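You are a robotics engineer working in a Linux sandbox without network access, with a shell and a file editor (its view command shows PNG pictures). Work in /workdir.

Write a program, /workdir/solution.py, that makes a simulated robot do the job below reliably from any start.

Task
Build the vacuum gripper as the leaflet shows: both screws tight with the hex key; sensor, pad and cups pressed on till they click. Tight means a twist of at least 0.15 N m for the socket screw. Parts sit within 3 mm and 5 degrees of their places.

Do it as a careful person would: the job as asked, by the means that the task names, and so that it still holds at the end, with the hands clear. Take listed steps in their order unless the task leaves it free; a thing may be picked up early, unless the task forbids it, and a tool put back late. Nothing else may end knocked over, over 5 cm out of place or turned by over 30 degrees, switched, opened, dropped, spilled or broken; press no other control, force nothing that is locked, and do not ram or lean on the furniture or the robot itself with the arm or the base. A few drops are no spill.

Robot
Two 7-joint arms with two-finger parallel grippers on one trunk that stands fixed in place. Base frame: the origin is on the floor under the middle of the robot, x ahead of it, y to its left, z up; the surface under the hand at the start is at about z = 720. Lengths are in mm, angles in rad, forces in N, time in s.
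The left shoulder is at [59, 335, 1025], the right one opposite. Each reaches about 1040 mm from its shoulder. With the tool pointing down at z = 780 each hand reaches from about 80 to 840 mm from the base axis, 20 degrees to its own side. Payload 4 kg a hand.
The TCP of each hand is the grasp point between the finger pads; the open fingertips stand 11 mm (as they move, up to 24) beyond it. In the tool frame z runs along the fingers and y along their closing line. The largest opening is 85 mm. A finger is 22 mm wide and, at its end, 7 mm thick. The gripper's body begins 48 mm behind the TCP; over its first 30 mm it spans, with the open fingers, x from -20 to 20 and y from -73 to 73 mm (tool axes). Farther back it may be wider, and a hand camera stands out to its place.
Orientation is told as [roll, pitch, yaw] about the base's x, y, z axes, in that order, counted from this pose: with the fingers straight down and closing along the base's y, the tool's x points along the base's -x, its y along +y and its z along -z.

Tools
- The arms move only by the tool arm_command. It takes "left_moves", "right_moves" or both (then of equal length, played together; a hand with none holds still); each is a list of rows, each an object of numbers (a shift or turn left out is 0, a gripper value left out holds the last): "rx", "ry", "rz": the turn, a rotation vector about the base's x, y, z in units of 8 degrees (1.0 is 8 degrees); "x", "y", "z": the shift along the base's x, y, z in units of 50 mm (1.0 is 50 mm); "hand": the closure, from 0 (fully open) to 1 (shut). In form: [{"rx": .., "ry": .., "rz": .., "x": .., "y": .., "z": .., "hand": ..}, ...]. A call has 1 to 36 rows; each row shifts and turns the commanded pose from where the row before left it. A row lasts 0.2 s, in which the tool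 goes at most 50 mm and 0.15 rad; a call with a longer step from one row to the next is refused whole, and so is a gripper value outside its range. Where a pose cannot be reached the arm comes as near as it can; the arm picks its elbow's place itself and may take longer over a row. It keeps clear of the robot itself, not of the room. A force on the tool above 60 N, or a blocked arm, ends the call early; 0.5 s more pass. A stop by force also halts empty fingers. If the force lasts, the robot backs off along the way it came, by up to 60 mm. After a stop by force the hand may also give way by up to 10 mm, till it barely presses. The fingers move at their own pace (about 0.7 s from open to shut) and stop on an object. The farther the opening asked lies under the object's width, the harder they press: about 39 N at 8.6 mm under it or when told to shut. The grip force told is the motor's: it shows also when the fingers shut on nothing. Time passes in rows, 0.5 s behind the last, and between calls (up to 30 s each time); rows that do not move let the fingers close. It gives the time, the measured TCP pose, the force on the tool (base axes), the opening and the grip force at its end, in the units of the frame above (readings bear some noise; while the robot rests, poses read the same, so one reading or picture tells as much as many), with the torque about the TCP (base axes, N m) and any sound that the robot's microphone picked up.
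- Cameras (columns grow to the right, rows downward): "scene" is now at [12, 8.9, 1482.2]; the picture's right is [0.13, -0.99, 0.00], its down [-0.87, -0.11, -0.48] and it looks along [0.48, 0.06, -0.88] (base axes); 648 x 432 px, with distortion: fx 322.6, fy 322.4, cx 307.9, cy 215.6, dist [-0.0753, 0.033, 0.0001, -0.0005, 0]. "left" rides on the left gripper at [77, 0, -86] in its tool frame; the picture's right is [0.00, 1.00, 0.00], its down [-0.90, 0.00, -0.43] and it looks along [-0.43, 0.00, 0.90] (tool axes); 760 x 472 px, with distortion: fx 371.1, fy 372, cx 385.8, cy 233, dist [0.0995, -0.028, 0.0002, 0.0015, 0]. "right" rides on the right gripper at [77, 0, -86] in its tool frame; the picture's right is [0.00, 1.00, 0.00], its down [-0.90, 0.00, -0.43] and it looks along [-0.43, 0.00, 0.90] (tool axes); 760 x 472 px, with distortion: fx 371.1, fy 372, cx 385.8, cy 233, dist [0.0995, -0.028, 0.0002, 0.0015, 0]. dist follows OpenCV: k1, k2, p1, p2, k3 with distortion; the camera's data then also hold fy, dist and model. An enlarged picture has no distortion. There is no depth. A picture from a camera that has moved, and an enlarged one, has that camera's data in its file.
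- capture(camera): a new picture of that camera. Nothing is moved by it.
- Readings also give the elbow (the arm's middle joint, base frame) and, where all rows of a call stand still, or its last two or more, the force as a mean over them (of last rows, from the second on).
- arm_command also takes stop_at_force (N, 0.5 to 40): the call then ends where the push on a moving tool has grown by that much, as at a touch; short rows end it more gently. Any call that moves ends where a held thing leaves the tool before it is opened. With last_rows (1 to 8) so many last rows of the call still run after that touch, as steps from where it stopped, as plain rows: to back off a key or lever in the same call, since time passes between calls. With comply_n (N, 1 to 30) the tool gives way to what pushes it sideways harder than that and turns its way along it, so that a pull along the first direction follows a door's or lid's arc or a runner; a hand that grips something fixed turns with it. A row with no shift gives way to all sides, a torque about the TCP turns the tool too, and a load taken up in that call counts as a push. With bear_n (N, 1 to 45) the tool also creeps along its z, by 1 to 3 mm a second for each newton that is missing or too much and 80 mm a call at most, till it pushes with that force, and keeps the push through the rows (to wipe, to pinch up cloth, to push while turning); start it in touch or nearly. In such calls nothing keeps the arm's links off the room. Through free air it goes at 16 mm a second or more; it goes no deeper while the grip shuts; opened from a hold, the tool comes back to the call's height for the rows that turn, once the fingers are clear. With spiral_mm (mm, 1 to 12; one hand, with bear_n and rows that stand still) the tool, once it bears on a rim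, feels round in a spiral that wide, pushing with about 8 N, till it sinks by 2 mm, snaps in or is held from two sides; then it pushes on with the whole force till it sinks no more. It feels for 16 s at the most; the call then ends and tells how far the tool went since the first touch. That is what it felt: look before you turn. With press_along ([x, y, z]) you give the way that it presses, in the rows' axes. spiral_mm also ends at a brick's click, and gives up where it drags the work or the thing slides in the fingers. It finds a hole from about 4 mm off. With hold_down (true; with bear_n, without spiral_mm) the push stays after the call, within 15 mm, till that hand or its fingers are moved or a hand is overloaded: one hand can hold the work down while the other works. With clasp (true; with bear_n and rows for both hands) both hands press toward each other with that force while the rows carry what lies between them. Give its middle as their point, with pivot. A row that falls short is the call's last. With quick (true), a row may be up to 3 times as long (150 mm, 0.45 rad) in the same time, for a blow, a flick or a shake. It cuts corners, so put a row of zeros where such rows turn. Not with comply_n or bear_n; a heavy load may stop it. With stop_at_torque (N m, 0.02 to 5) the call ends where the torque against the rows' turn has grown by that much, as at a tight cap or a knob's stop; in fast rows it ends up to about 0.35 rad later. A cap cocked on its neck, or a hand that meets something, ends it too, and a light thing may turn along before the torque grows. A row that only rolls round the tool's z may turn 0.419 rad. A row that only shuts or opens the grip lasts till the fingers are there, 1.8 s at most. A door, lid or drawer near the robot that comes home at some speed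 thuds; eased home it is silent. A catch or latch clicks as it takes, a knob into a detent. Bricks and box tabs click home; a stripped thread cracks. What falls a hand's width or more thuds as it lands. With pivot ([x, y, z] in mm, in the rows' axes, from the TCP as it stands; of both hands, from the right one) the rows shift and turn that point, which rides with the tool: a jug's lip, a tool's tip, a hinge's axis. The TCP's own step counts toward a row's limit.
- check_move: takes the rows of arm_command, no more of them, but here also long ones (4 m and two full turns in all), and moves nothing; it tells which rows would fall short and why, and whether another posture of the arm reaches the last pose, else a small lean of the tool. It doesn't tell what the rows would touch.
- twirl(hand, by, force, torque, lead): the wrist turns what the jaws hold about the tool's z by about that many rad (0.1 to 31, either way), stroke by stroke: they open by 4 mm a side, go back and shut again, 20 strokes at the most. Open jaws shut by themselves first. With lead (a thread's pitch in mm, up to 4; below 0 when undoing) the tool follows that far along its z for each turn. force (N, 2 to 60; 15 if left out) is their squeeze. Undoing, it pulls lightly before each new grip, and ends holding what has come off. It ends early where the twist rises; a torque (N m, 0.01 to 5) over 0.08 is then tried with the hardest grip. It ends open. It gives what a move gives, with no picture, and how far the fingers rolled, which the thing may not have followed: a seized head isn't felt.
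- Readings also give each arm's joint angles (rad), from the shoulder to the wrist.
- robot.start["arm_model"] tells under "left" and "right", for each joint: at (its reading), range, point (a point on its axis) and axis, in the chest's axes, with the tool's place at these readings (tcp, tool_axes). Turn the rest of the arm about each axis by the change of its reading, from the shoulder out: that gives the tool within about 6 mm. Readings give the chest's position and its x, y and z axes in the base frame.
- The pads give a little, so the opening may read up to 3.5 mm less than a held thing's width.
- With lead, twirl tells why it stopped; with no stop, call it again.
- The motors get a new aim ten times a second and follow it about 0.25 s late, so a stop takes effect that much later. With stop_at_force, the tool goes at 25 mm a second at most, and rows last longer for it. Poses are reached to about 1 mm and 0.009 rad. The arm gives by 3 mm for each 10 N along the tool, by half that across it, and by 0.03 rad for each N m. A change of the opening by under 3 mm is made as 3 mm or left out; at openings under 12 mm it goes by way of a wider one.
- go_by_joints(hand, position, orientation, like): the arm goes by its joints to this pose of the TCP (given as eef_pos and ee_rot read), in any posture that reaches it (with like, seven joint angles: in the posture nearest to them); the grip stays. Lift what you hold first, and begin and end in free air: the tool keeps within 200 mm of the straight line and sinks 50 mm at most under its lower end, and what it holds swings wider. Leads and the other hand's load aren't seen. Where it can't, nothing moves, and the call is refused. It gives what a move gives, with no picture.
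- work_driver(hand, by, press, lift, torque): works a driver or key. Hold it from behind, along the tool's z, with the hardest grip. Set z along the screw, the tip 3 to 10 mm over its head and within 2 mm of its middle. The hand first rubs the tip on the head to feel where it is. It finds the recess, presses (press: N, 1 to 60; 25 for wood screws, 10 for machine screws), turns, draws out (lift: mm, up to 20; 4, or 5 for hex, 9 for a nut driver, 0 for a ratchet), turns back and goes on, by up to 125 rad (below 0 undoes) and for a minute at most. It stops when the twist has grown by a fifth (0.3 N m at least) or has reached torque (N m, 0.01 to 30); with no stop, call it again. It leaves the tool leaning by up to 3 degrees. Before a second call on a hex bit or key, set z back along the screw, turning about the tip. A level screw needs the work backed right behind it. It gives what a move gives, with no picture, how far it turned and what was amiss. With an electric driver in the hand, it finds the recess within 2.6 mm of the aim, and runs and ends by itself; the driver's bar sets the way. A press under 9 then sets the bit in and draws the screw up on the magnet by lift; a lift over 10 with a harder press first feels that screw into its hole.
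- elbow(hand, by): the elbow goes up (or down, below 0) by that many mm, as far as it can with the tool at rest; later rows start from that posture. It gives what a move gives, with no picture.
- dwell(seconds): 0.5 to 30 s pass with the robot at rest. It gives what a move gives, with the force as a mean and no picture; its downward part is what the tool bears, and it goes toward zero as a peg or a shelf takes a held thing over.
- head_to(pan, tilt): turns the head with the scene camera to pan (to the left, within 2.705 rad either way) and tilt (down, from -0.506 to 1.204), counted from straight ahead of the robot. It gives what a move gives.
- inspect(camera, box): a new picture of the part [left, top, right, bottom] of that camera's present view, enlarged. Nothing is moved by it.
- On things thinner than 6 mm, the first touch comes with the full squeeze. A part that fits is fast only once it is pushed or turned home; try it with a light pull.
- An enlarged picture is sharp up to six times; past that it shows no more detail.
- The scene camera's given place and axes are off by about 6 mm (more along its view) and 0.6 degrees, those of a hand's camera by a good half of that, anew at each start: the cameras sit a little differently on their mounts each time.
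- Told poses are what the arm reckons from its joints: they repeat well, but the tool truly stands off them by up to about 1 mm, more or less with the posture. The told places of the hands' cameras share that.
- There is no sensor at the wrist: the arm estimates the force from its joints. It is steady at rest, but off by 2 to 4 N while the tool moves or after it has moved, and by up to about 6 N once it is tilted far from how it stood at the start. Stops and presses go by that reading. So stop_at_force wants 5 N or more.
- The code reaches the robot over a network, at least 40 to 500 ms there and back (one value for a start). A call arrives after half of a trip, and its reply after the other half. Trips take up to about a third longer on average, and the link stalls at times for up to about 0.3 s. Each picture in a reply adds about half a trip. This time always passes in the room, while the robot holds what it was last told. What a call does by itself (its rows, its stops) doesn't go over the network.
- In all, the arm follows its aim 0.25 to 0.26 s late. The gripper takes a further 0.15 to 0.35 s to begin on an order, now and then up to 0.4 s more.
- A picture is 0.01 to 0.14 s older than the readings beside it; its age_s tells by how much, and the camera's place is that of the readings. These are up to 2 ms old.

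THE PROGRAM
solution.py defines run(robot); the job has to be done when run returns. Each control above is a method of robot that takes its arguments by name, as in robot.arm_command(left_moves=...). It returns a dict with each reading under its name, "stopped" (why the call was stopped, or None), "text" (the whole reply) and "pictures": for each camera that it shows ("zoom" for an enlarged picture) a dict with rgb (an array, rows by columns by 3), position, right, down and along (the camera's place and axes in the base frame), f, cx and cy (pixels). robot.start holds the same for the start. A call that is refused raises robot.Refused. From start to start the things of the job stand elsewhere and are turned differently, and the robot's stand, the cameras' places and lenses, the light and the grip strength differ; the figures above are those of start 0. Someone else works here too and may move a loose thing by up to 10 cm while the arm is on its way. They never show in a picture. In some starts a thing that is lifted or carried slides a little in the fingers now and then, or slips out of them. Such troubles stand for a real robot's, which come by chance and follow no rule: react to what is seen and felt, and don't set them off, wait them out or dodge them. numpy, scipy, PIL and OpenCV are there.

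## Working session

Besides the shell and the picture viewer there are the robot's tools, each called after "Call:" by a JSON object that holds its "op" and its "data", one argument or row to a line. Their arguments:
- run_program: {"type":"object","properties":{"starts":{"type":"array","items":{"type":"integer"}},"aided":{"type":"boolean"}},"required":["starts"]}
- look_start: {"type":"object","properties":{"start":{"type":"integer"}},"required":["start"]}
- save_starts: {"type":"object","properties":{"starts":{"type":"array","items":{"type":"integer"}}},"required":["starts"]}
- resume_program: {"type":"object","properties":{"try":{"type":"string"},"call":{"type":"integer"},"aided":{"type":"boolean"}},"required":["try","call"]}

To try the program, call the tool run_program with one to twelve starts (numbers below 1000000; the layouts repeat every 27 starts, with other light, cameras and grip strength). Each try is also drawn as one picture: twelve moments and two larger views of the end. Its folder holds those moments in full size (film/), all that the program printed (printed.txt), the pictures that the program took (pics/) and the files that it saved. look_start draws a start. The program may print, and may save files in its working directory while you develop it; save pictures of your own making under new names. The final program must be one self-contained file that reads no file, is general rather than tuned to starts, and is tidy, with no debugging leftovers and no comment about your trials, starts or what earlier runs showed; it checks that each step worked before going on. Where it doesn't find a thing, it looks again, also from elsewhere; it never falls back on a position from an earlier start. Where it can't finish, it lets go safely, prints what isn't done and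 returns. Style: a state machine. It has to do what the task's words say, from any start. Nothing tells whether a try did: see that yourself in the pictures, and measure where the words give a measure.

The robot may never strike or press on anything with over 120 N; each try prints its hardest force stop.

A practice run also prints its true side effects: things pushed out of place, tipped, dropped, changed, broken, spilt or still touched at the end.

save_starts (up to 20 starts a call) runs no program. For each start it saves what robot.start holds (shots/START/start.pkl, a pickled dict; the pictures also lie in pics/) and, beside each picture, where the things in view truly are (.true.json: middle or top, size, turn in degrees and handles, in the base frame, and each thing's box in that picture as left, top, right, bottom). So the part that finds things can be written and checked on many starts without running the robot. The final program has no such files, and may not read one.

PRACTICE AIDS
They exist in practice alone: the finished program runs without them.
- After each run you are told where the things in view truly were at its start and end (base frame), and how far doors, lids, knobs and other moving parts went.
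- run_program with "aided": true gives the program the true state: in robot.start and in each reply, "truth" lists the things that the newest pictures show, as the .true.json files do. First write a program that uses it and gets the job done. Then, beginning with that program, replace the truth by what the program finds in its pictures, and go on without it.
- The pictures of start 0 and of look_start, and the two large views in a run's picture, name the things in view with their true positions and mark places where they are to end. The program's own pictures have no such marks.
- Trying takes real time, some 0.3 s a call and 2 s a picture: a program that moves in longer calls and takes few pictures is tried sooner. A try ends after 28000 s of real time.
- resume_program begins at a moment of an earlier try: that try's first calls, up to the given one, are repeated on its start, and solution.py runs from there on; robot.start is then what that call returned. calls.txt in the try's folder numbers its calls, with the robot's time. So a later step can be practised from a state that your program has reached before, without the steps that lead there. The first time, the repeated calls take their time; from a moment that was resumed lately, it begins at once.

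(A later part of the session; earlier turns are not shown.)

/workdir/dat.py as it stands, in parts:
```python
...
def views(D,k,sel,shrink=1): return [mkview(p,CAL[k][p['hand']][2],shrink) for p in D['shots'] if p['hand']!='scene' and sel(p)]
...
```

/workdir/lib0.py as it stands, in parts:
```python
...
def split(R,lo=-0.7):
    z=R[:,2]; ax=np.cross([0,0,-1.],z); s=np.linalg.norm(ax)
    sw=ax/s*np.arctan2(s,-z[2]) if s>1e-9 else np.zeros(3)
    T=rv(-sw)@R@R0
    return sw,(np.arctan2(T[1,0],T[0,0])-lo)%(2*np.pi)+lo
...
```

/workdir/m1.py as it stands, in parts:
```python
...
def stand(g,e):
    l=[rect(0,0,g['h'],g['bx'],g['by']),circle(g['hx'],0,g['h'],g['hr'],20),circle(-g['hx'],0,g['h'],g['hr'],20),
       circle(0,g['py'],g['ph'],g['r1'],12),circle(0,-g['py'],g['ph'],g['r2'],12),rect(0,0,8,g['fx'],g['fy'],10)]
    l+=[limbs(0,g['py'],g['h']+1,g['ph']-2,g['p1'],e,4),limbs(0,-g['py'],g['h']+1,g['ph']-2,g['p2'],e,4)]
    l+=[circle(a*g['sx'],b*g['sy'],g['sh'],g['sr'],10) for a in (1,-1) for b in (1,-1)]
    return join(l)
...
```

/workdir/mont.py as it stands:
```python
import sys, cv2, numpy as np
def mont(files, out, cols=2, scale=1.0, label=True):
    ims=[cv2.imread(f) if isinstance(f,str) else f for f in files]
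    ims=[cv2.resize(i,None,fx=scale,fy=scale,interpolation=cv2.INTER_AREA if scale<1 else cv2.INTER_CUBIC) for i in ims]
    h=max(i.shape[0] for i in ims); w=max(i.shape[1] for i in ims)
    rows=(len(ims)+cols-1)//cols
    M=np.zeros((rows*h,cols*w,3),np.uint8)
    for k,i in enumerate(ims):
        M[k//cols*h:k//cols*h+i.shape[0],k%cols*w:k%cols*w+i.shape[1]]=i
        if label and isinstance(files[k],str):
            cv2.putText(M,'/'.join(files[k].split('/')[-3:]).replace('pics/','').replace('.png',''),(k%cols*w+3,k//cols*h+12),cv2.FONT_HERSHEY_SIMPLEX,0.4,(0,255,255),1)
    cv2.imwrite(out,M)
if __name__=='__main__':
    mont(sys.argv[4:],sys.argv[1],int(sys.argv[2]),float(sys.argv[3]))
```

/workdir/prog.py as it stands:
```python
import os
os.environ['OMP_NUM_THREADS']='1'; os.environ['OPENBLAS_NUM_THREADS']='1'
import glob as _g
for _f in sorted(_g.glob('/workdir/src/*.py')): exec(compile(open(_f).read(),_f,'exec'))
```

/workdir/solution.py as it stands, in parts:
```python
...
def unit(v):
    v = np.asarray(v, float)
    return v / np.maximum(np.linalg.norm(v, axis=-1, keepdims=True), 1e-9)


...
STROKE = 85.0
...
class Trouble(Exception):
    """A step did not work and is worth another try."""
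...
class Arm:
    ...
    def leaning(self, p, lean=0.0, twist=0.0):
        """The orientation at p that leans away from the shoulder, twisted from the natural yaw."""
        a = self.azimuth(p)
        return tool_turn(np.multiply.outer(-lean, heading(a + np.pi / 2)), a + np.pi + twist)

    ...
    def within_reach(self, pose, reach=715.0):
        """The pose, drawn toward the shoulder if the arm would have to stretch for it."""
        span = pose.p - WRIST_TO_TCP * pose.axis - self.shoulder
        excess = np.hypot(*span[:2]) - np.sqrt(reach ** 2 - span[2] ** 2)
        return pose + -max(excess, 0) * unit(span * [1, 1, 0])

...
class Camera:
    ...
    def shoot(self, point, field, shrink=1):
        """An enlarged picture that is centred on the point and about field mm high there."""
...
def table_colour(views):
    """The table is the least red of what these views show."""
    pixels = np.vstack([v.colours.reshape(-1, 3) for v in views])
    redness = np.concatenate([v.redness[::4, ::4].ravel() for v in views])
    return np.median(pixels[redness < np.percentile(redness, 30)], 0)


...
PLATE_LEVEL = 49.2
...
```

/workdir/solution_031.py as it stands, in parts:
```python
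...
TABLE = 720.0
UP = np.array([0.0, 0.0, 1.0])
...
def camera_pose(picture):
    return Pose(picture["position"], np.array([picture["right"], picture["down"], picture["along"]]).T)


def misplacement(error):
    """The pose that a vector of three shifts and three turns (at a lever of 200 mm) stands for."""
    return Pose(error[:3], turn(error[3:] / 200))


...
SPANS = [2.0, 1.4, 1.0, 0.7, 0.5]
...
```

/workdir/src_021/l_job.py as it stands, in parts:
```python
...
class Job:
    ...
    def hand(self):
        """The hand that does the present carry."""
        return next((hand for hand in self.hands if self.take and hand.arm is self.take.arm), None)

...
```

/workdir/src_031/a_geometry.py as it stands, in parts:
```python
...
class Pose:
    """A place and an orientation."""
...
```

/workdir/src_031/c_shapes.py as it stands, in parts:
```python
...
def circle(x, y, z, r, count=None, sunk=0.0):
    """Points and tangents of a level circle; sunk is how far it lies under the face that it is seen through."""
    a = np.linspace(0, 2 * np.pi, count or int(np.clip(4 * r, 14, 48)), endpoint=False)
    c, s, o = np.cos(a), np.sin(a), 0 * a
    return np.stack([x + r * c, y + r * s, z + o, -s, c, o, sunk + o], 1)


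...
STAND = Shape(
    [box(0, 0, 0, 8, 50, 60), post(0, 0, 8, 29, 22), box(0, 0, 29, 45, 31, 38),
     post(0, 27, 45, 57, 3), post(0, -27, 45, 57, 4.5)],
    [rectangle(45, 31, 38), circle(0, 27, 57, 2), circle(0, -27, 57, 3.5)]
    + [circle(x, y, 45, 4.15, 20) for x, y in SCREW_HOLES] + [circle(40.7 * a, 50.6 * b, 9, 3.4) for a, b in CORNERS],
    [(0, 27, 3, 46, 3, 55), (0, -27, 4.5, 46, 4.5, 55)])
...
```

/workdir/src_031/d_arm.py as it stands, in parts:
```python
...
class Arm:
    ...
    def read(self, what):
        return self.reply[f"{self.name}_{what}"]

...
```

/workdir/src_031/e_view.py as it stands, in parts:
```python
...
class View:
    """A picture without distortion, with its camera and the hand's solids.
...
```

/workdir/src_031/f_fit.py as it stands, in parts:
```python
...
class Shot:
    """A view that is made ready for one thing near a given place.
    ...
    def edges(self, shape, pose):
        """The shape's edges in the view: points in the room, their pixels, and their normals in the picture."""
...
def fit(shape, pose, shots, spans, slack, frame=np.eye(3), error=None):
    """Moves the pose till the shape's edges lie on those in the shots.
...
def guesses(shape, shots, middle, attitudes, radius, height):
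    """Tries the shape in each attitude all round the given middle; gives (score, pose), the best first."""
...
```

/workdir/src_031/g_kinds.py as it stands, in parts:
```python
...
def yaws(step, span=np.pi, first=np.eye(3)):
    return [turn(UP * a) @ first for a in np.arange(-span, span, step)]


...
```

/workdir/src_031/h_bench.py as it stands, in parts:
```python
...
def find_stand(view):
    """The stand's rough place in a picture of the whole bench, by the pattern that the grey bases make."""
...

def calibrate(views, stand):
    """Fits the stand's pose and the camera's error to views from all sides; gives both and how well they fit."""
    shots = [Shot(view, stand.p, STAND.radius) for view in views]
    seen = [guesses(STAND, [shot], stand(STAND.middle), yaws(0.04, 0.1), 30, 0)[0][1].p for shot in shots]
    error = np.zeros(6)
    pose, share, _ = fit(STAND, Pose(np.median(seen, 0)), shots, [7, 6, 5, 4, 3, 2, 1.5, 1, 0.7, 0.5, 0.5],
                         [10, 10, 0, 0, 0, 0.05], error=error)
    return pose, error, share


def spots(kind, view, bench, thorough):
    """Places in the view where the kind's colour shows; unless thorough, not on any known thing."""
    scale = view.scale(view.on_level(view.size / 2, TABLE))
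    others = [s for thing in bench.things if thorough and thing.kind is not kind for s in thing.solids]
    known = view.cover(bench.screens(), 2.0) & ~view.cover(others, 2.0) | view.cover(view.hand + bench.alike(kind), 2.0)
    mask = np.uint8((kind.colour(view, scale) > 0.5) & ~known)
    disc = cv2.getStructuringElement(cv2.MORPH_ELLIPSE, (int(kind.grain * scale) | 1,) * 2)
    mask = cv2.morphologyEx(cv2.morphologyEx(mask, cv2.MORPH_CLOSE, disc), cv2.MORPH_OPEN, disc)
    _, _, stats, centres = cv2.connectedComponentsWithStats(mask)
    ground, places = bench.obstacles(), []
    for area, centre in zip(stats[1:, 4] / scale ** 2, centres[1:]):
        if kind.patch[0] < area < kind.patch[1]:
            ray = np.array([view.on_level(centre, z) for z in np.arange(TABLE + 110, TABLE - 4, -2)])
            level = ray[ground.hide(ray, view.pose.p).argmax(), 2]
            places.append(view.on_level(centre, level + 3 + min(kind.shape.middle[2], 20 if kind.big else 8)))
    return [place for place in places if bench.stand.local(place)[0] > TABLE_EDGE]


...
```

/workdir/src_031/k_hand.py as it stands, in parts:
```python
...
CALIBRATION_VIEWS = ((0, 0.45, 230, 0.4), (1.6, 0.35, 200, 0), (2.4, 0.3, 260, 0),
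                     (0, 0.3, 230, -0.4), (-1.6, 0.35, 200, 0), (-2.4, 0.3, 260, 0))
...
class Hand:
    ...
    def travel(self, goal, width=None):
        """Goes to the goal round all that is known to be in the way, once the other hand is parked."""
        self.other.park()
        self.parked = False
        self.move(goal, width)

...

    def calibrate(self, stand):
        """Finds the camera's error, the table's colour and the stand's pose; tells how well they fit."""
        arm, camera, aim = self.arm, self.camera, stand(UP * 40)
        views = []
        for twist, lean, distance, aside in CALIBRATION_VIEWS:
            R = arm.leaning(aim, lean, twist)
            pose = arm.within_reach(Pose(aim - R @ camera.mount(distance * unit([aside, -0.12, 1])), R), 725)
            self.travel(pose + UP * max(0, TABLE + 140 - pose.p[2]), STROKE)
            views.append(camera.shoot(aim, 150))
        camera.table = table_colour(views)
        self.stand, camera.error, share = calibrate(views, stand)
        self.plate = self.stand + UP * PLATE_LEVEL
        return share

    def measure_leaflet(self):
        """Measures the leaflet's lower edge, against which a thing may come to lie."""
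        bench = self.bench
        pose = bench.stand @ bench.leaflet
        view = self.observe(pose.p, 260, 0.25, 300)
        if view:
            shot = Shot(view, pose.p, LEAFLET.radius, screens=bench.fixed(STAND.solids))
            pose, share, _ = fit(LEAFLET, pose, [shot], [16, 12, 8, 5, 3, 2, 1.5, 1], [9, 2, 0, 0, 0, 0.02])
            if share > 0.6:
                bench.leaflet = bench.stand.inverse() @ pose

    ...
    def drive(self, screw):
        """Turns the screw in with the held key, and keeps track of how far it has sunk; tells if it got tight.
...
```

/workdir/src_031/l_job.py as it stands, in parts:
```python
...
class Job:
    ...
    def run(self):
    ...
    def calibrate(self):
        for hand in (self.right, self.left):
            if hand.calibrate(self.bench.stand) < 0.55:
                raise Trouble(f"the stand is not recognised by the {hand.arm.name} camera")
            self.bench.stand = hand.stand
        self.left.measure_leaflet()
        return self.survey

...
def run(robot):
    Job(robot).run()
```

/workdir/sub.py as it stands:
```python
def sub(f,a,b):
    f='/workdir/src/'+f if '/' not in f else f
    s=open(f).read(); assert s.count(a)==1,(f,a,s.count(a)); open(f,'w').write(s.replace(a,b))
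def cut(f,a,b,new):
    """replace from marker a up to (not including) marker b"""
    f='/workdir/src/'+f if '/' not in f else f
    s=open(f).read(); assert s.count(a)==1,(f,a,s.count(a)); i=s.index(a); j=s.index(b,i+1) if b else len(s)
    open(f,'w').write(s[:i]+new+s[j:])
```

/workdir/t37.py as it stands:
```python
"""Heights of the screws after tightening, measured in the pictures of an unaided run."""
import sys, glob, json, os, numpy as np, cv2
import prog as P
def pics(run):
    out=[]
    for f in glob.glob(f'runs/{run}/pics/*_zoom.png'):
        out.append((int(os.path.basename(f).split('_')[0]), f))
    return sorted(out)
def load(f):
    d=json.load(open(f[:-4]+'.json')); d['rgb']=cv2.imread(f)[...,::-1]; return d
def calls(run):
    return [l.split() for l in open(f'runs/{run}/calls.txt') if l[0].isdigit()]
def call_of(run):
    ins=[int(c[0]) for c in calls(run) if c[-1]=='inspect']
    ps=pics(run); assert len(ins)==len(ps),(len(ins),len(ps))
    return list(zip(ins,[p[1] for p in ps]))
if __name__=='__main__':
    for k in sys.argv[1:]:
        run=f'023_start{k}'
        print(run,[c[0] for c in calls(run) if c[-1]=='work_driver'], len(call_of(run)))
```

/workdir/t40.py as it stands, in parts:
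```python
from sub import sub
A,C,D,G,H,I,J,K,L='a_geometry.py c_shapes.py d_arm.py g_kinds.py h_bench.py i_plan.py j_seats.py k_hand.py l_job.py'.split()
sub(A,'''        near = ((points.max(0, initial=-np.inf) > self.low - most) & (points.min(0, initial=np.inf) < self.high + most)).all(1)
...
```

```bash
cd /workdir && cat src/f_fit.py; grep -n "STAND\b" -B1 -A8 src/c_shapes.py | sed -n 1,70p
```

```text
# ---------------------------------------------------------------------------------------------
# Fitting a thing's edges to pictures
# ---------------------------------------------------------------------------------------------

class Shot:
    """A view that is made ready for one thing near a given place.

    tint tells for each pixel how much it looks like that thing; screens are solids that may hide it.
    """

    def __init__(self, view, place, radius, tint=None, screens=(), tint_edges=0.0):
        self.view, self.tint = view, tint
        self.tone = np.dstack([view.tone, tint * tint_edges]).astype(np.float32) if tint_edges else view.tone
        way = place + np.linspace(0, 1, 30)[:, None] * (view.pose.p - place)
        fingers = [Solid(s.pose, s.half + 0.9, s.round) for s in view.hand]
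        screens = [s for s in [*screens, *fingers] if Obstacles([s]).gap(way, radius + 9) < radius + 8]
        self.screens = Obstacles(screens) if screens else None

    def shows(self, points):
        shown = self.view.inside(self.view.project(points))
        return shown & ~self.screens.hide(points, self.view.pose.p) if self.screens else shown

    def edges(self, shape, pose):
        """The shape's edges in the view: points in the room, their pixels, and their normals in the picture."""
        edges = shape.outline(pose.local(self.view.pose.p))
        edges = edges[self.shows(pose(edges[:, :3]))]
        points = pose(edges[:, :3])
        pixels = self.view.project(points)
        along = unit(self.view.project(points + 0.1 * edges[:, 3:6] @ pose.R.T) - pixels)
        return points, pixels, along[:, ::-1] * [-1, 1]

    def tinted(self, shape, pose):
        """How much the picture looks like the thing where its coloured body should show (None if hidden)."""
        points = pose(shape.core)
        points = points[self.shows(points)]
        return float(sample(self.tint, self.view.project(points)[None]).mean()) if len(points) > 5 else None

    def spill(self, shape, pose):
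        """The share of the thing's colour that lies just outside its outline."""
        solids = [solid.moved(pose) for solid in shape.solids]
        near = self.tint * self.view.cover(solids, 4.0)
        return float(near[~self.view.cover(solids, 0.5)].sum() / (near.sum() + 1))


def nearest_edges(tone, pixels, normals, span):
    """For each pixel: how far along its normal the picture's edge lies, and how clear that edge is (0 to 1)."""
    steps = np.arange(-np.ceil(span) - 1.5, np.ceil(span) + 1.6, 0.5)
    across = pixels[:, None] + normals[:, None] * steps[:, None]
    along = (normals[:, ::-1] * [-1, 1])[:, None]
    left, middle, right = (sample(tone, across + k * along) for k in (-1.5, 0, 1.5))
    profile = (left + middle + right) / 3
    slope = np.linalg.norm(profile[:, 2:] - profile[:, :-2], axis=2)
    slant = np.linalg.norm(left - right, axis=2)[:, 1:-1] / 3
    peak = (slope[:, 1:-1] >= slope[:, 2:]) & (slope[:, 1:-1] > slope[:, :-2])
    clear = np.clip(slope - slant, 0, None)[:, 1:-1] * peak
    best = (np.sqrt(clear) * np.exp(-0.5 * (steps[2:-2] / span) ** 2)).argmax(1)
    row = np.arange(len(best))
    a, b, c = slope[row, best], slope[row, best + 1], slope[row, best + 2]
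    offset = steps[best + 2] + 0.5 * np.clip(0.5 * (a - c) / (a - 2 * b + c - 1e-6), -1, 1)
    return offset, np.clip((clear[row, best] - 0.06) / 0.2, 0, 1)


def fit(shape, pose, shots, spans, slack, frame=np.eye(3), error=None):
    """Moves the pose till the shape's edges lie on those in the shots.

    spans: how far (mm) edges are looked for, round by round. slack: how far the pose may be off,
    as three shifts and three turns along the frame's axes. If a camera error is given, it is
    fitted too, in place. Returns the pose, the share of its visible edges that were found, and their number.
    """
    slack = np.r_[slack, [4.0] * 6] if error is not None else np.array(slack, float)
    moved = np.zeros(len(slack))
    found = count = 0
    for span in [*spans, None]:
        middle = pose(shape.middle)
        rows, offsets, weights = [np.zeros((0, len(slack)))], [[]], [[]]
        for shot in shots:
            points, pixels, normals = shot.edges(shape, pose)
            if len(points) == 0:
                continue
            view, scale = shot.view, shot.view.scale(middle)
            offset, clear = nearest_edges(shot.tone, pixels, normals, max((span or 0.4) * scale, 1.5))
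            if span is None:
                found += (clear * (abs(offset) < max(0.4 * scale, 1.0))).sum()
                count += len(points)
                continue
            c = view.pose.local(points)
            n = np.c_[normals, -(normals * c[:, :2]).sum(1) / c[:, 2]] * (view.f / scale) / c[:, 2:]
            room = n @ view.pose.R.T
            columns = [room @ frame, np.cross(points - middle, room) @ frame]
            rows.append(np.hstack(columns + ([] if error is None else [-n, np.cross(n, c) / 200])))
            offsets.append(offset / scale)
            weights.append(clear)
        if span is None:
            return pose, found / max(count, 1), count
        J, r, clear = np.vstack(rows) * slack, np.concatenate(offsets), np.concatenate(weights)
        step = np.zeros(len(slack))
        for _ in range(4):
            w = clear / (1 + ((r - J @ step) / (0.1 + span / 3)) ** 2) / (0.4 + span / 3) ** 2
            step = np.linalg.solve(J.T @ (w[:, None] * J) + np.eye(len(slack)), J.T @ (w * r) - moved)
        moved += step
        step = step * slack
        R = turn(frame @ step[3:6]) @ pose.R
        pose = Pose(middle + frame @ step[:3] - R @ shape.middle, R)
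        if error is not None:
            error += step[6:]
            for shot in shots:
                shot.view.pose = shot.view.told @ misplacement(error)


def edge_directions(tone, blur):
    """Two maps that tell the direction of edges (as a doubled angle), with strong and faint ones alike."""
    gx, gy = cv2.Sobel(tone, cv2.CV_32F, 1, 0, scale=1 / 8), cv2.Sobel(tone, cv2.CV_32F, 0, 1, scale=1 / 8)
    xx, yy, xy = (gx * gx).sum(2), (gy * gy).sum(2), (gx * gy).sum(2)
    return [cv2.GaussianBlur(m / (xx + yy + 0.06), (0, 0), blur) for m in (xx - yy, 2 * xy)]


def guesses(shape, shots, middle, attitudes, radius, height):
    """Tries the shape in each attitude all round the given middle; gives (score, pose), the best first."""
    cell = max(0.7, shape.radius / 45)
    ticks = np.arange(-radius, radius + 0.1, max(cell * 1.3, radius / 16))
    grid = np.stack(np.meshgrid(ticks, ticks, np.arange(-height, height + 0.1, 2.2 * cell)), -1).reshape(-1, 3)
    half = int((shape.radius + 4) / cell)
    wide = half + int(np.hypot(radius * 1.42, height) / cell) + 2
    scores = np.zeros((len(attitudes), len(grid)))
    for shot in shots:
        view = shot.view
        zoom, centre = view.scale(middle) * cell, view.project(middle)
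        patch = centre + zoom * np.stack(np.meshgrid(*[np.arange(-wide, wide + 1)] * 2), -1)
        nearer = np.linalg.norm(middle - view.pose.p) - shape.middle[2]
        shown = shot.shows((view.pose.p + view.rays(patch) * nearer).reshape(-1, 3)).reshape(patch.shape[:2])
        maps = edge_directions(shot.tone, zoom) + ([] if shot.tint is None else [shot.tint])
        maps = [np.float32(sample(m, patch) * shown) for m in maps]
        shifts = ((view.project(middle + grid) - centre) / zoom + wide - half)[:, None]
        for k, R in enumerate(attitudes):
            pose = Pose(middle - R @ shape.middle, R)
            edges = shape.outline(pose.local(view.pose.p))
            pixels = view.project(pose(edges[:, :3]))
            along = unit(view.project(pose(edges[:, :3] + 0.1 * edges[:, 3:6])) - pixels)
            at = tuple(np.clip(np.int32((pixels - centre) / zoom + half + 0.5), 0, 2 * half).T[::-1])
            kernels = np.zeros((3, 2 * half + 1, 2 * half + 1), np.float32)
            np.add.at(kernels[0], at, (along[:, 1] ** 2 - along[:, 0] ** 2) / len(pixels))
            np.add.at(kernels[1], at, -2 * along[:, 0] * along[:, 1] / len(pixels))
            if shot.tint is not None:
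                for solid in shape.coloured:
                    corners = (view.project(pose(solid.corners())) - centre) / zoom + half
                    cv2.fillConvexPoly(kernels[2], cv2.convexHull(np.int32(corners * 4)), 1, shift=2)
                rim = cv2.dilate(kernels[2], np.ones((7, 7))) - kernels[2]
                kernels[2] = 0.6 * (kernels[2] / kernels[2].sum() - rim / rim.sum())
            match = sum(cv2.matchTemplate(m, kernel, cv2.TM_CCORR) for m, kernel in zip(maps, kernels))
            scores[k] += sample(match, shifts)[:, 0] / len(shots)
    best = [(s.max(), Pose(middle + grid[s.argmax()] - R @ shape.middle, R)) for s, R in zip(scores, attitudes)]
    return sorted(best, key=lambda guess: -guess[0])


86-
87:STAND = Shape(
88-    [box(0, 0, 0, 8, 50, 60), post(0, 0, 8, 29, 22), box(0, 0, 29, 45, 31, 38),
89-     post(0, 27, 45, 57, 3), post(0, -27, 45, 57, 4.5)],
90-    [rectangle(45, 31, 38), circle(0, 27, 57, 2), circle(0, -27, 57, 3.5)]
91-    + [circle(x, y, 45, 4.15, 20) for x, y in SCREW_HOLES] + [circle(40.7 * a, 50.6 * b, 9, 3.4) for a, b in CORNERS],
92-    [(0, 27, 3, 46, 3, 55), (0, -27, 4.5, 46, 4.5, 55)])
93-
94-BRASSWORK = [post(0, 0, 8, 18, 9), post(0, 0, 18, 28, 5)] + [post(x, y, 7.6, 41, 4) for x, y in STEMS]
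95-
--
128-PEGS = [(x, y) for x in (-75, -25, 25) for y in (140, 190, 240, 290)] + [(80, 255)]
129:BASES = [box(0, 215, 0, 6, 110, 100), box(5, -200, 0, 6, 115, 70), box(-20, -375, 0, 6, 23, 75), STAND.solids[0]]
130-BOLTS = [post(b.pose.p[0] + i * (b.half[0] - inset), b.pose.p[1] + j * (b.half[1] - inset), 6, b.half[2] * 2 + 1.5, 3.5)
131-         for b, inset in zip(BASES, (6, 6, 6, 9.3)) for i, j in CORNERS]
132-FITTINGS = (BOLTS + [post(x, y, 6, 13.5, 3) for x, y in PEGS]
133-            + [box(x, y, 6, 14, 25, 4) for x in (45, -70) for y in (-185, -215)])
134-SOCKET = post(80, 175, 6, 20, 13)
135-RACK = box(-20, -375, 6, 36, 13, 60)
136-STAND_LABEL = box(-40, 0, 8, 8.1, 6.5, 36)
137-KEY_HOME = Pose((-20, -420, 3))
```

```bash
cd /workdir && cat > t60.py <<'E'
"""Calibration replay on all unaided runs."""
import sys, glob, os, pickle
from t37 import *
from multiprocessing import Pool
def sets(run):
    L=call_of(run); out=[('right',L[1:7]),('left',L[7:13])]
    if 'calibrate:' in open(f'runs/{run}/printed.txt').read(): out+=[('right2',L[13:19]),('left2',L[19:25])]
    return L,out
def one(run):
    L,S=sets(run); v=P.View(load(L[0][1])); st=P.find_stand(v); txt=run[:3]+' '+run[9:]
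    for h,fs in S:
        vs=[P.View(load(f)) for n,f in fs]
        st,err,share=P.calibrate(vs,st)
        per=[P.fit(P.STAND,st,[P.Shot(v,st.p,P.STAND.radius)],[],[1]*6)[1] for v in vs]
        txt+=f' | {h[0]} {share:.2f} min {min(per):.2f}'+(f' {st.p.round(1)} {err.round(1)} {np.round(per,2)}' if '-v' in sys.argv else '')
    return txt
if __name__=='__main__':
    runs=[os.path.basename(r) for pat in sys.argv[1:] if pat!='-v' for r in sorted(glob.glob('runs/'+pat))]
    for t in Pool(2).imap(one,runs): print(t.replace(' | ','\n   ') if '-v' in sys.argv else t,flush=True)
E
python3 t60.py -v 031_start473050; timeout 500 python3 t60.py '031_*' '027_*' '024_*' '023_*'
```

```text
031 473050
   r 0.82 min 0.71 [593.7  19.2 720. ] [ 0.8 -2.4 -7.4 -0.   0.   1.3] [0.76 0.9  0.9  0.71 0.84 0.79]
   l 0.45 min 0.05 [593.   21.3 720. ] [-1.6  6.2 -1.7  3.3  7.5 -7.1] [0.14 0.89 0.87 0.74 0.1  0.05]
   r 0.12 min 0.00 [574.2  13.  720. ] [-3.2  0.9 -2.6  0.2 -3.9  3.4] [0.   0.   0.12 0.11 0.14 0.08]
   l 0.12 min 0.00 [577.6  13.  720. ] [-3.  -4.5 -2.3 -1.8 -3.1  1.2] [0.08 0.   0.   0.   0.13 0.14]
031 405000 | r 0.87 min 0.83 | l 0.84 min 0.73
031 422015 | r 0.77 min 0.64 | l 0.80 min 0.68
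031 439028 | r 0.82 min 0.68 | l 0.80 min 0.74
031 456039 | r 0.85 min 0.80 | l 0.81 min 0.72
031 473050 | r 0.82 min 0.71 | l 0.45 min 0.05 | r 0.12 min 0.00 | l 0.12 min 0.00
031 490061 | r 0.83 min 0.76 | l 0.86 min 0.80
031 507073 | r 0.85 min 0.81 | l 0.83 min 0.74
031 524084 | r 0.81 min 0.63 | l 0.83 min 0.76
031 541096 | r 0.87 min 0.85 | l 0.85 min 0.79
031 558108 | r 0.88 min 0.84 | l 0.85 min 0.73
031 575121 | r 0.82 min 0.73 | l 0.86 min 0.81
031 592133 | r 0.81 min 0.76 | l 0.85 min 0.78
027 11098 | r 0.88 min 0.85 | l 0.87 min 0.81
027 111298 | r 0.85 min 0.80 | l 0.85 min 0.79
027 144699 | r 0.84 min 0.76 | l 0.86 min 0.82
027 178099 | r 0.85 min 0.76 | l 0.84 min 0.73
027 211503 | r 0.85 min 0.76 | l 0.83 min 0.74
027 244905 | r 0.83 min 0.74 | l 0.85 min 0.80
027 278306 | r 0.82 min 0.74 | l 0.87 min 0.78
027 311707 | r 0.84 min 0.74 | l 0.86 min 0.76
027 345107 | r 0.85 min 0.78 | l 0.84 min 0.75
027 378508 | r 0.83 min 0.81 | l 0.82 min 0.77
027 44498 | r 0.81 min 0.78 | l 0.81 min 0.72
027 77898 | r 0.86 min 0.79 | l 0.89 min 0.85
024 1007 | r 0.85 min 0.76 | l 0.86 min 0.80
024 135009 | r 0.80 min 0.69 | l 0.81 min 0.76
024 2035 | r 0.82 min 0.77 | l 0.84 min 0.71
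024 270021 | r 0.85 min 0.79 | l 0.84 min 0.76
024 3035 | r 0.85 min 0.75 | l 0.85 min 0.82
024 4036 | r 0.83 min 0.80 | l 0.84 min 0.77
024 5036 | r 0.81 min 0.66 | l 0.88 min 0.81
024 540000 | r 0.88 min 0.84 | l 0.84 min 0.76
024 6037 | r 0.83 min 0.77 | l 0.79 min 0.71
024 7038 | r 0.83 min 0.75 | l 0.85 min 0.77
024 810005 | r 0.80 min 0.70 | l 0.83 min 0.73
024 999025 | r 0.85 min 0.75 | l 0.83 min 0.71
023 20 | r 0.81 min 0.69 | l 0.83 min 0.76
023 21 | r 0.82 min 0.70 | l 0.87 min 0.83
023 22 | r 0.84 min 0.74 | l 0.82 min 0.78
023 23 | r 0.87 min 0.81 | l 0.84 min 0.75
023 24 | r 0.86 min 0.74 | l 0.86 min 0.81
023 25 | r 0.83 min 0.74 | l 0.85 min 0.79
023 26 | r 0.87 min 0.81 | l 0.86 min 0.78
023 56 | r 0.81 min 0.73 | l 0.79 min 0.71
023 58 | r 0.89 min 0.85 | l 0.84 min 0.81
023 66 | r 0.83 min 0.77 | l 0.84 min 0.74
023 69 | r 0.86 min 0.74 | l 0.84 min 0.80
023 73 | r 0.82 min 0.77 | l 0.85 min 0.75
```

```bash
cd /workdir && cat > t61.py <<'E'
from t60 import *
from mont import mont
run='031_start473050'; L,S=sets(run); st=P.Pose((593.7,19.2,720))
vs=[P.View(load(f)) for n,f in S[1][1]]; ims=[]
for v,(n,f) in zip(vs,S[1][1]):
    sh=P.Shot(v,st.p,P.STAND.radius)
    g=P.guesses(P.STAND,[sh],st(P.STAND.middle),P.yaws(0.04,0.1),30,0)[0]
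    p,share,_=P.fit(P.STAND,g[1],[sh],[3,2,1.5,1,.7],[5,5,5,0,0,0.05])
    print(n,round(g[0],2),(g[1].p-st.p).round(1),round(np.degrees(g[1].yaw),1),(p.p-st.p).round(1),round(share,2))
    im=cv2.imread(f); im=np.uint8(255*(im/255.)**0.6)
    for pose,c in ((st,(0,0,255)),(p,(0,255,0))):
        for x in sh.edges(P.STAND,pose)[1]: cv2.circle(im,tuple(np.int32(x)),1,c,-1)
    ims.append(im)
mont(ims,'v/a.png',3,0.7)
E
python3 t61.py
```

```text
30 0.17 [8.4 6.  0. ] -1.1 [ 7.   3.3 -3. ] 0.86
33 0.15 [-3.6  8.4  0. ] -1.1 [-2.6  5.1 -5.3] 0.9
36 0.12 [-8.4  3.6  0. ] 1.1 [-6.4  0.1 -4.7] 0.89
39 0.2 [8.4 3.6 0. ] -1.1 [ 7.5  4.1 -1.1] 0.84
42 0.13 [ 3.6 -6.   0. ] 1.1 [ 4.6 -6.4 -0.1] 0.94
46 0.13 [-1.2 -8.4  0. ] 1.1 [-0.5 -8.2 -1.7] 0.86
```

View /workdir/v/a.png

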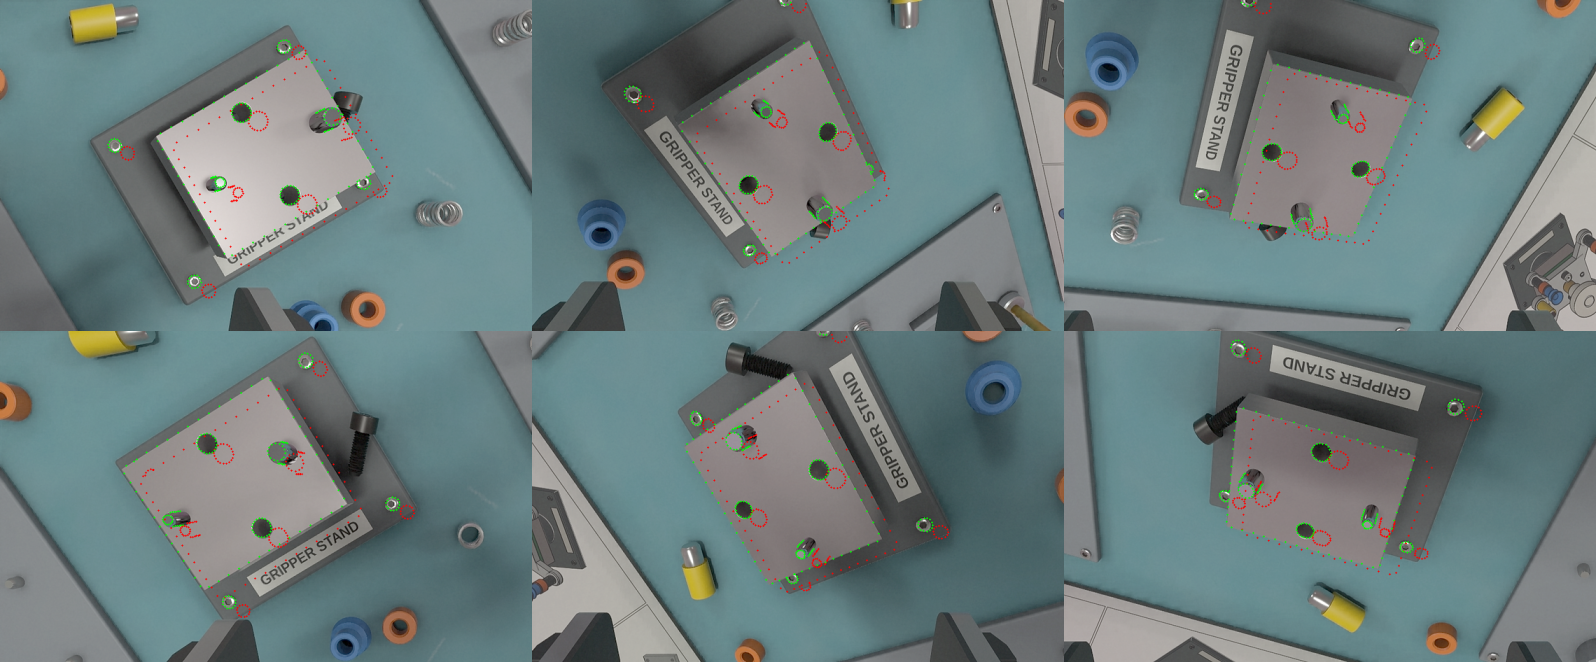

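```bash
cd /workdir && grep -n "^SPANS" src/*.py && python3 - <<'E'
from sub import *
cut('h_bench.py','def calibrate(views, stand):','def spots(','''def calibrate(views, stand):
    """Fits the stand's pose and the camera's error to views from all sides; gives both and how well they fit.

    The fit begins with the shift of the camera that best explains where the stand seems to be in the single views.
    """
    shots = [Shot(view, stand.p, STAND.radius) for view in views]
    equations = []
    for shot in shots:
        guess = guesses(STAND, [shot], stand(STAND.middle), yaws(0.04, 0.1), 30, 0)[0][1]
        seen, share, _ = fit(STAND, guess, [shot], [3.0] + SPANS, [5, 5, 8, 0, 0, 0.05])
        equations.extend(share ** 3 * np.c_[np.eye(3, 2), -shot.view.told.R, seen.p - TABLE * UP])
    equations = np.array(equations)
    x, y, *shift = np.linalg.lstsq(equations[:, :-1], equations[:, -1], rcond=None)[0]
    error = np.r_[shift, 0, 0, 0]
    for view in views:
        view.pose = view.told @ misplacement(error)
    pose, share, _ = fit(STAND, Pose((x, y, TABLE)), shots, [5, 4, 3, 2, 1.5, 1, 0.7, 0.5, 0.5],
                         [10, 10, 0, 0, 0, 0.05], error=error)
    return pose, error, share


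''')
E
cat > t62.py <<'E'
"""Old and new calibration, also with extra mounting errors."""
from t60 import *
import solution_031 as O
def two(run):
    L,S=sets(run); st0=P.find_stand(P.View(load(L[0][1]))); out=[]
    rng=np.random.default_rng(int(run.split('start')[1]))
    for h,fs in S[:2]:
        ds=[load(f) for n,f in fs]
        a=O.calibrate([O.View(d) for d in ds],O.Pose(st0.p)); b=P.calibrate([P.View(d) for d in ds],st0)
        probe=np.array([[x,y,z] for x in(-40,40) for y in(-60,20) for z in (110,250)],float)
        diff=np.linalg.norm(P.misplacement(a[1])(probe)-P.misplacement(b[1])(probe),axis=1).max()
        e=rng.normal(0,1,6)*[5,5,7,2.5,2.5,2.5]; d2=[]
        for d in ds:
            c=P.camera_pose(d)@P.misplacement(e); d2.append({**d,'position':c.p,'right':c.R[:,0],'down':c.R[:,1],'along':c.R[:,2]})
        a2=O.calibrate([O.View(d) for d in d2],O.Pose(st0.p)); b2=P.calibrate([P.View(d) for d in d2],st0)
        out.append((run,h,a[2],b[2],diff,np.linalg.norm(a[0].p-b[0].p),a2[2],b2[2],np.linalg.norm(b2[0].p-b[0].p),b[1],e))
    return out
if __name__=='__main__':
    runs=[os.path.basename(r) for pat in sys.argv[1:] for r in sorted(glob.glob('runs/'+pat))]
    R=sum(Pool(2).map(two,runs),[]); A=np.array([r[2:9] for r in R])
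    print('n',len(R),'share old min/mean',A[:,0].min().round(2),A[:,0].mean().round(3),'new',A[:,1].min().round(2),A[:,1].mean().round(3))
    print('camera diff pct50/90/100',np.percentile(A[:,2],[50,90,100]).round(2),'stand diff',np.percentile(A[:,3],[50,90,100]).round(2))
    print('extra error: old bad',(A[:,4]<0.72).sum(),'new bad',(A[:,5]<0.72).sum(),'stand diff',np.percentile(A[:,6],[50,90,100]).round(2))
    print('error std',np.std([r[9] for r in R],0).round(1))
    for r in R:
        if r[2]<0.72 or r[3]<0.72 or r[7]<0.72 or r[4]>0.5: print(r[0],r[1],np.round(r[2:9],2),r[9].round(1),r[10].round(1))
E
timeout 570 python3 t62.py '031_*' '027_*' '024_*' '023_*'
```

```text
src/g_kinds.py:109:SPANS = [2.0, 1.4, 1.0, 0.7, 0.5]
n 96 share old min/mean 0.45 0.836 new 0.77 0.84
camera diff pct50/90/100 [0.01 0.02 5.93] stand diff [0.   0.   2.38]
extra error: old bad 44 new bad 0 stand diff [0.   0.   0.01]
error std [2.  2.2 4.1 0.8 0.7 0.8]
031_start473050 left [0.45 0.87 5.93 2.38 0.87 0.87 0.  ] [ 4.3  4.1 -0.9  0.2  2.4 -0.2] [ 5.6  1.9  4.2 -5.1  2.3  1.7]
```

```bash
cd /workdir && python3 - <<'E'
L=[l.split() for l in open('runs/031_start524084/calls.txt') if l[0].isdigit()]
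w=[i for i,l in enumerate(L) if l[-1]=='work_driver']
print([(L[i][0],float(L[i][1]),round(float(L[i][1])-float(L[i-1][1]))) for i in w])
s=''
for i in range(w[0]-3,w[-1]+25):
    s+=f"{L[i][0]}{L[i][-1][0]}{float(L[i][1])-float(L[i-1][1]):.1f} "
print(s)
E
ls runs/031_start524084/film; head -c 600 runs/031_start524084/calls.txt | head -3; cat runs/031_start524084/printed.txt
```

```text
[('624', 1026.0, 22), ('640', 1067.4, 21), ('656', 1102.9, 14), ('709', 1242.5, 63), ('726', 1316.3, 49), ('730', 1366.9, 48), ('734', 1432.3, 62), ('737', 1458.4, 24), ('815', 1589.1, 21), ('828', 1664.9, 59), ('832', 1716.3, 48), ('834', 1779.5, 62), ('838', 1824.0, 42)]
621a1.0 622a1.0 623a1.0 624w22.4 625a1.2 626a2.4 627d1.1 628a3.3 629d1.1 630a1.2 631d1.1 632i0.1 633a2.5 634d1.1 635i0.1 636a2.1 637a1.0 638a1.0 639a1.0 640w21.1 641a1.2 642a3.7 643d1.0 644a3.1 645d1.1 646a1.2 647d1.1 648i0.1 649a2.5 650d1.1 651i0.1 652a2.1 653a1.0 654a1.1 655a1.1 656w14.0 657a1.2 658d1.1 659a4.1 660d1.2 661a3.2 662d1.1 663a1.2 664d1.1 665i0.1 666a3.4 667a1.4 668a1.0 669a1.0 670a1.0 671a2.0 672a1.2 673a1.2 674a1.0 675d1.1 676i0.1 677a1.7 678d1.1 679i0.1 680a3.9 681d1.1 682i0.1 683a2.5 684d1.1 685i0.0 686i2.8 687a4.1 688d1.1 689i0.1 690a3.4 691a1.0 692a1.0 693a1.4 694d1.1 695a1.4 696a3.4 697d1.1 698a3.2 699d1.2 700a1.2 701d1.1 702i0.1 703a2.5 704d1.1 705i0.1 706a2.1 707a1.0 708a1.0 709w62.8 710a1.3 711a5.4 712e1.8 713d1.1 714a3.1 715d1.1 716a1.2 717d1.1 718i0.1 719a2.5 720d1.1 721i0.1 722a2.1 723a1.0 724a1.0 725a1.0 726w48.8 727a1.0 728a1.0 729a1.0 730w47.6 731a1.0 732a1.0 733a1.0 734w62.4 735a1.0 736a1.0 737w24.1 738a1.7 739d1.1 740a5.5 741e1.3 742d1.2 743a3.2 744d1.1 745a1.2 746d1.1 747i0.1 748a3.5 749a1.4 750a1.0 751a1.0 752a1.0 753a2.2 754a1.2 755a1.2 756a1.1 757d1.1 758i0.1 759a1.7 760d1.1 761i0.1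 762a4.1 763d1.1 764i0.1 765a2.7 766a1.0 767a1.0 768a1.0 769a1.2 770d1.1 771a1.4 772a3.5 773d1.0 774a3.2 775d1.1 776a1.2 777d1.1 778i0.1 779a3.5 780a1.4 781a1.0 782a1.0 783a1.0 784a2.0 785a1.4 786a1.2 787a1.0 788d1.2 789i0.0 790a1.7 791d1.1 792i0.1 793a2.1 794d1.2 795i0.1 796a2.7 797a1.1 798a1.5 799d1.0 800a1.4 801a3.3 802d1.1 803a3.1 804d1.1 805a1.2 806d1.1 807i0.1 808a2.5 809d1.1 810i0.1 811a2.3 812a1.0 813a1.0 814a1.0 815w20.9 816a1.2 817a2.7 818d1.1 819a3.0 820d1.1 821a1.2 822d1.1 823i0.1 824a1.7 825d1.1 826i0.1 827a2.2 828w59.2 829a1.0 830a0.9 831a1.1 832w48.4 833a1.0 834w62.2 835a1.0 836a1.0 837a1.0 838w41.5 839a1.3 840a1.6 841e2.0 842d1.1 843a3.1 844d1.2 845a1.2 846d1.1 847i0.1 848a3.5 849a1.4 850a1.0 851a1.0 852a1.0 853a2.0 854a1.2 855a1.2 856a1.0 857d1.2 858i0.0 859a1.8 860d1.1 861i0.1 862a3.6 
00_0s.png
01_54s.png
02_120s.png
03_191s.png
04_317s.png
05_488s.png
06_750s.png
07_934s.png
08_1164s.png
09_1508s.png
10_2024s.png
11_2445s.png
1 5.9 s arm_command
2 11.5 s arm_command
3 12.6 s dwell
tighten: the screw at (21, 0) does not get tight
tighten: the right arm did not get to its goal (stopped in row 3 (right hand): the arm was blocked; the commanded pose is now the measured one)
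The gripper is built.
```

```bash
cd /workdir && python3 - <<'E'
from sub import *
cut('k_hand.py','    def calibrate(self, stand):','    def measure_leaflet(','''    def calibrate(self, stand, farther):
        """Finds the camera's error, the table's colour and the stand's pose, from so much farther off than usual."""
        arm, camera, aim = self.arm, self.camera, stand(UP * 40)
        views = []
        for twist, lean, distance, aside in CALIBRATION_VIEWS:
            R = arm.leaning(aim, lean, twist)
            eye = camera.mount((distance + farther) * unit([aside, -0.12, 1]))
            pose = arm.within_reach(Pose(aim - R @ eye, R), 725)
            self.travel(pose + UP * max(0, TABLE + 140 - pose.p[2]), STROKE)
            views.append(camera.shoot(aim, 150))
        stand, error, share = calibrate(views, stand)
        if share < 0.6:
            raise Trouble(f"the stand is not recognised by the {arm.name} camera")
        self.stand, self.plate = stand, stand + UP * PLATE_LEVEL
        camera.error, camera.table = error, table_colour(views)

''')
sub('l_job.py','''            if hand.calibrate(self.bench.stand) < 0.55:
                raise Trouble(f"the stand is not recognised by the {hand.arm.name} camera")
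            self.bench.stand = hand.stand
''','''            if not hand.stand:
                hand.calibrate(self.bench.stand, 15 * (self.troubles % 4))
                self.bench.stand = hand.stand
''')
E
cat > t63.py <<'E'
"""The pictures taken just before each drive."""
from t37 import *
from mont import mont
ims=[]
for k in sys.argv[1:]:
    run='031_start'+k; L=call_of(run); C=calls(run); W=[int(c[0]) for c in C if c[-1]=='work_driver']; T={int(c[0]):float(c[1]) for c in C}
    seen=set()
    for w in W:
        n,f=[x for x in L if x[0]<w][-1]
        if n in seen: continue
        seen.add(n); im=cv2.imread(f); im=np.uint8(255*(im/255.)**0.55)
        cv2.putText(im,f'{k} {w} {T[w]-T[w-1]:.0f}s',(5,35),0,1.2,(0,255,255),3); ims.append(im[:,:])
mont(ims,'v/a.png',5,0.5)
E
python3 t63.py 524084 456039 558108
```

```text
(no output)
```

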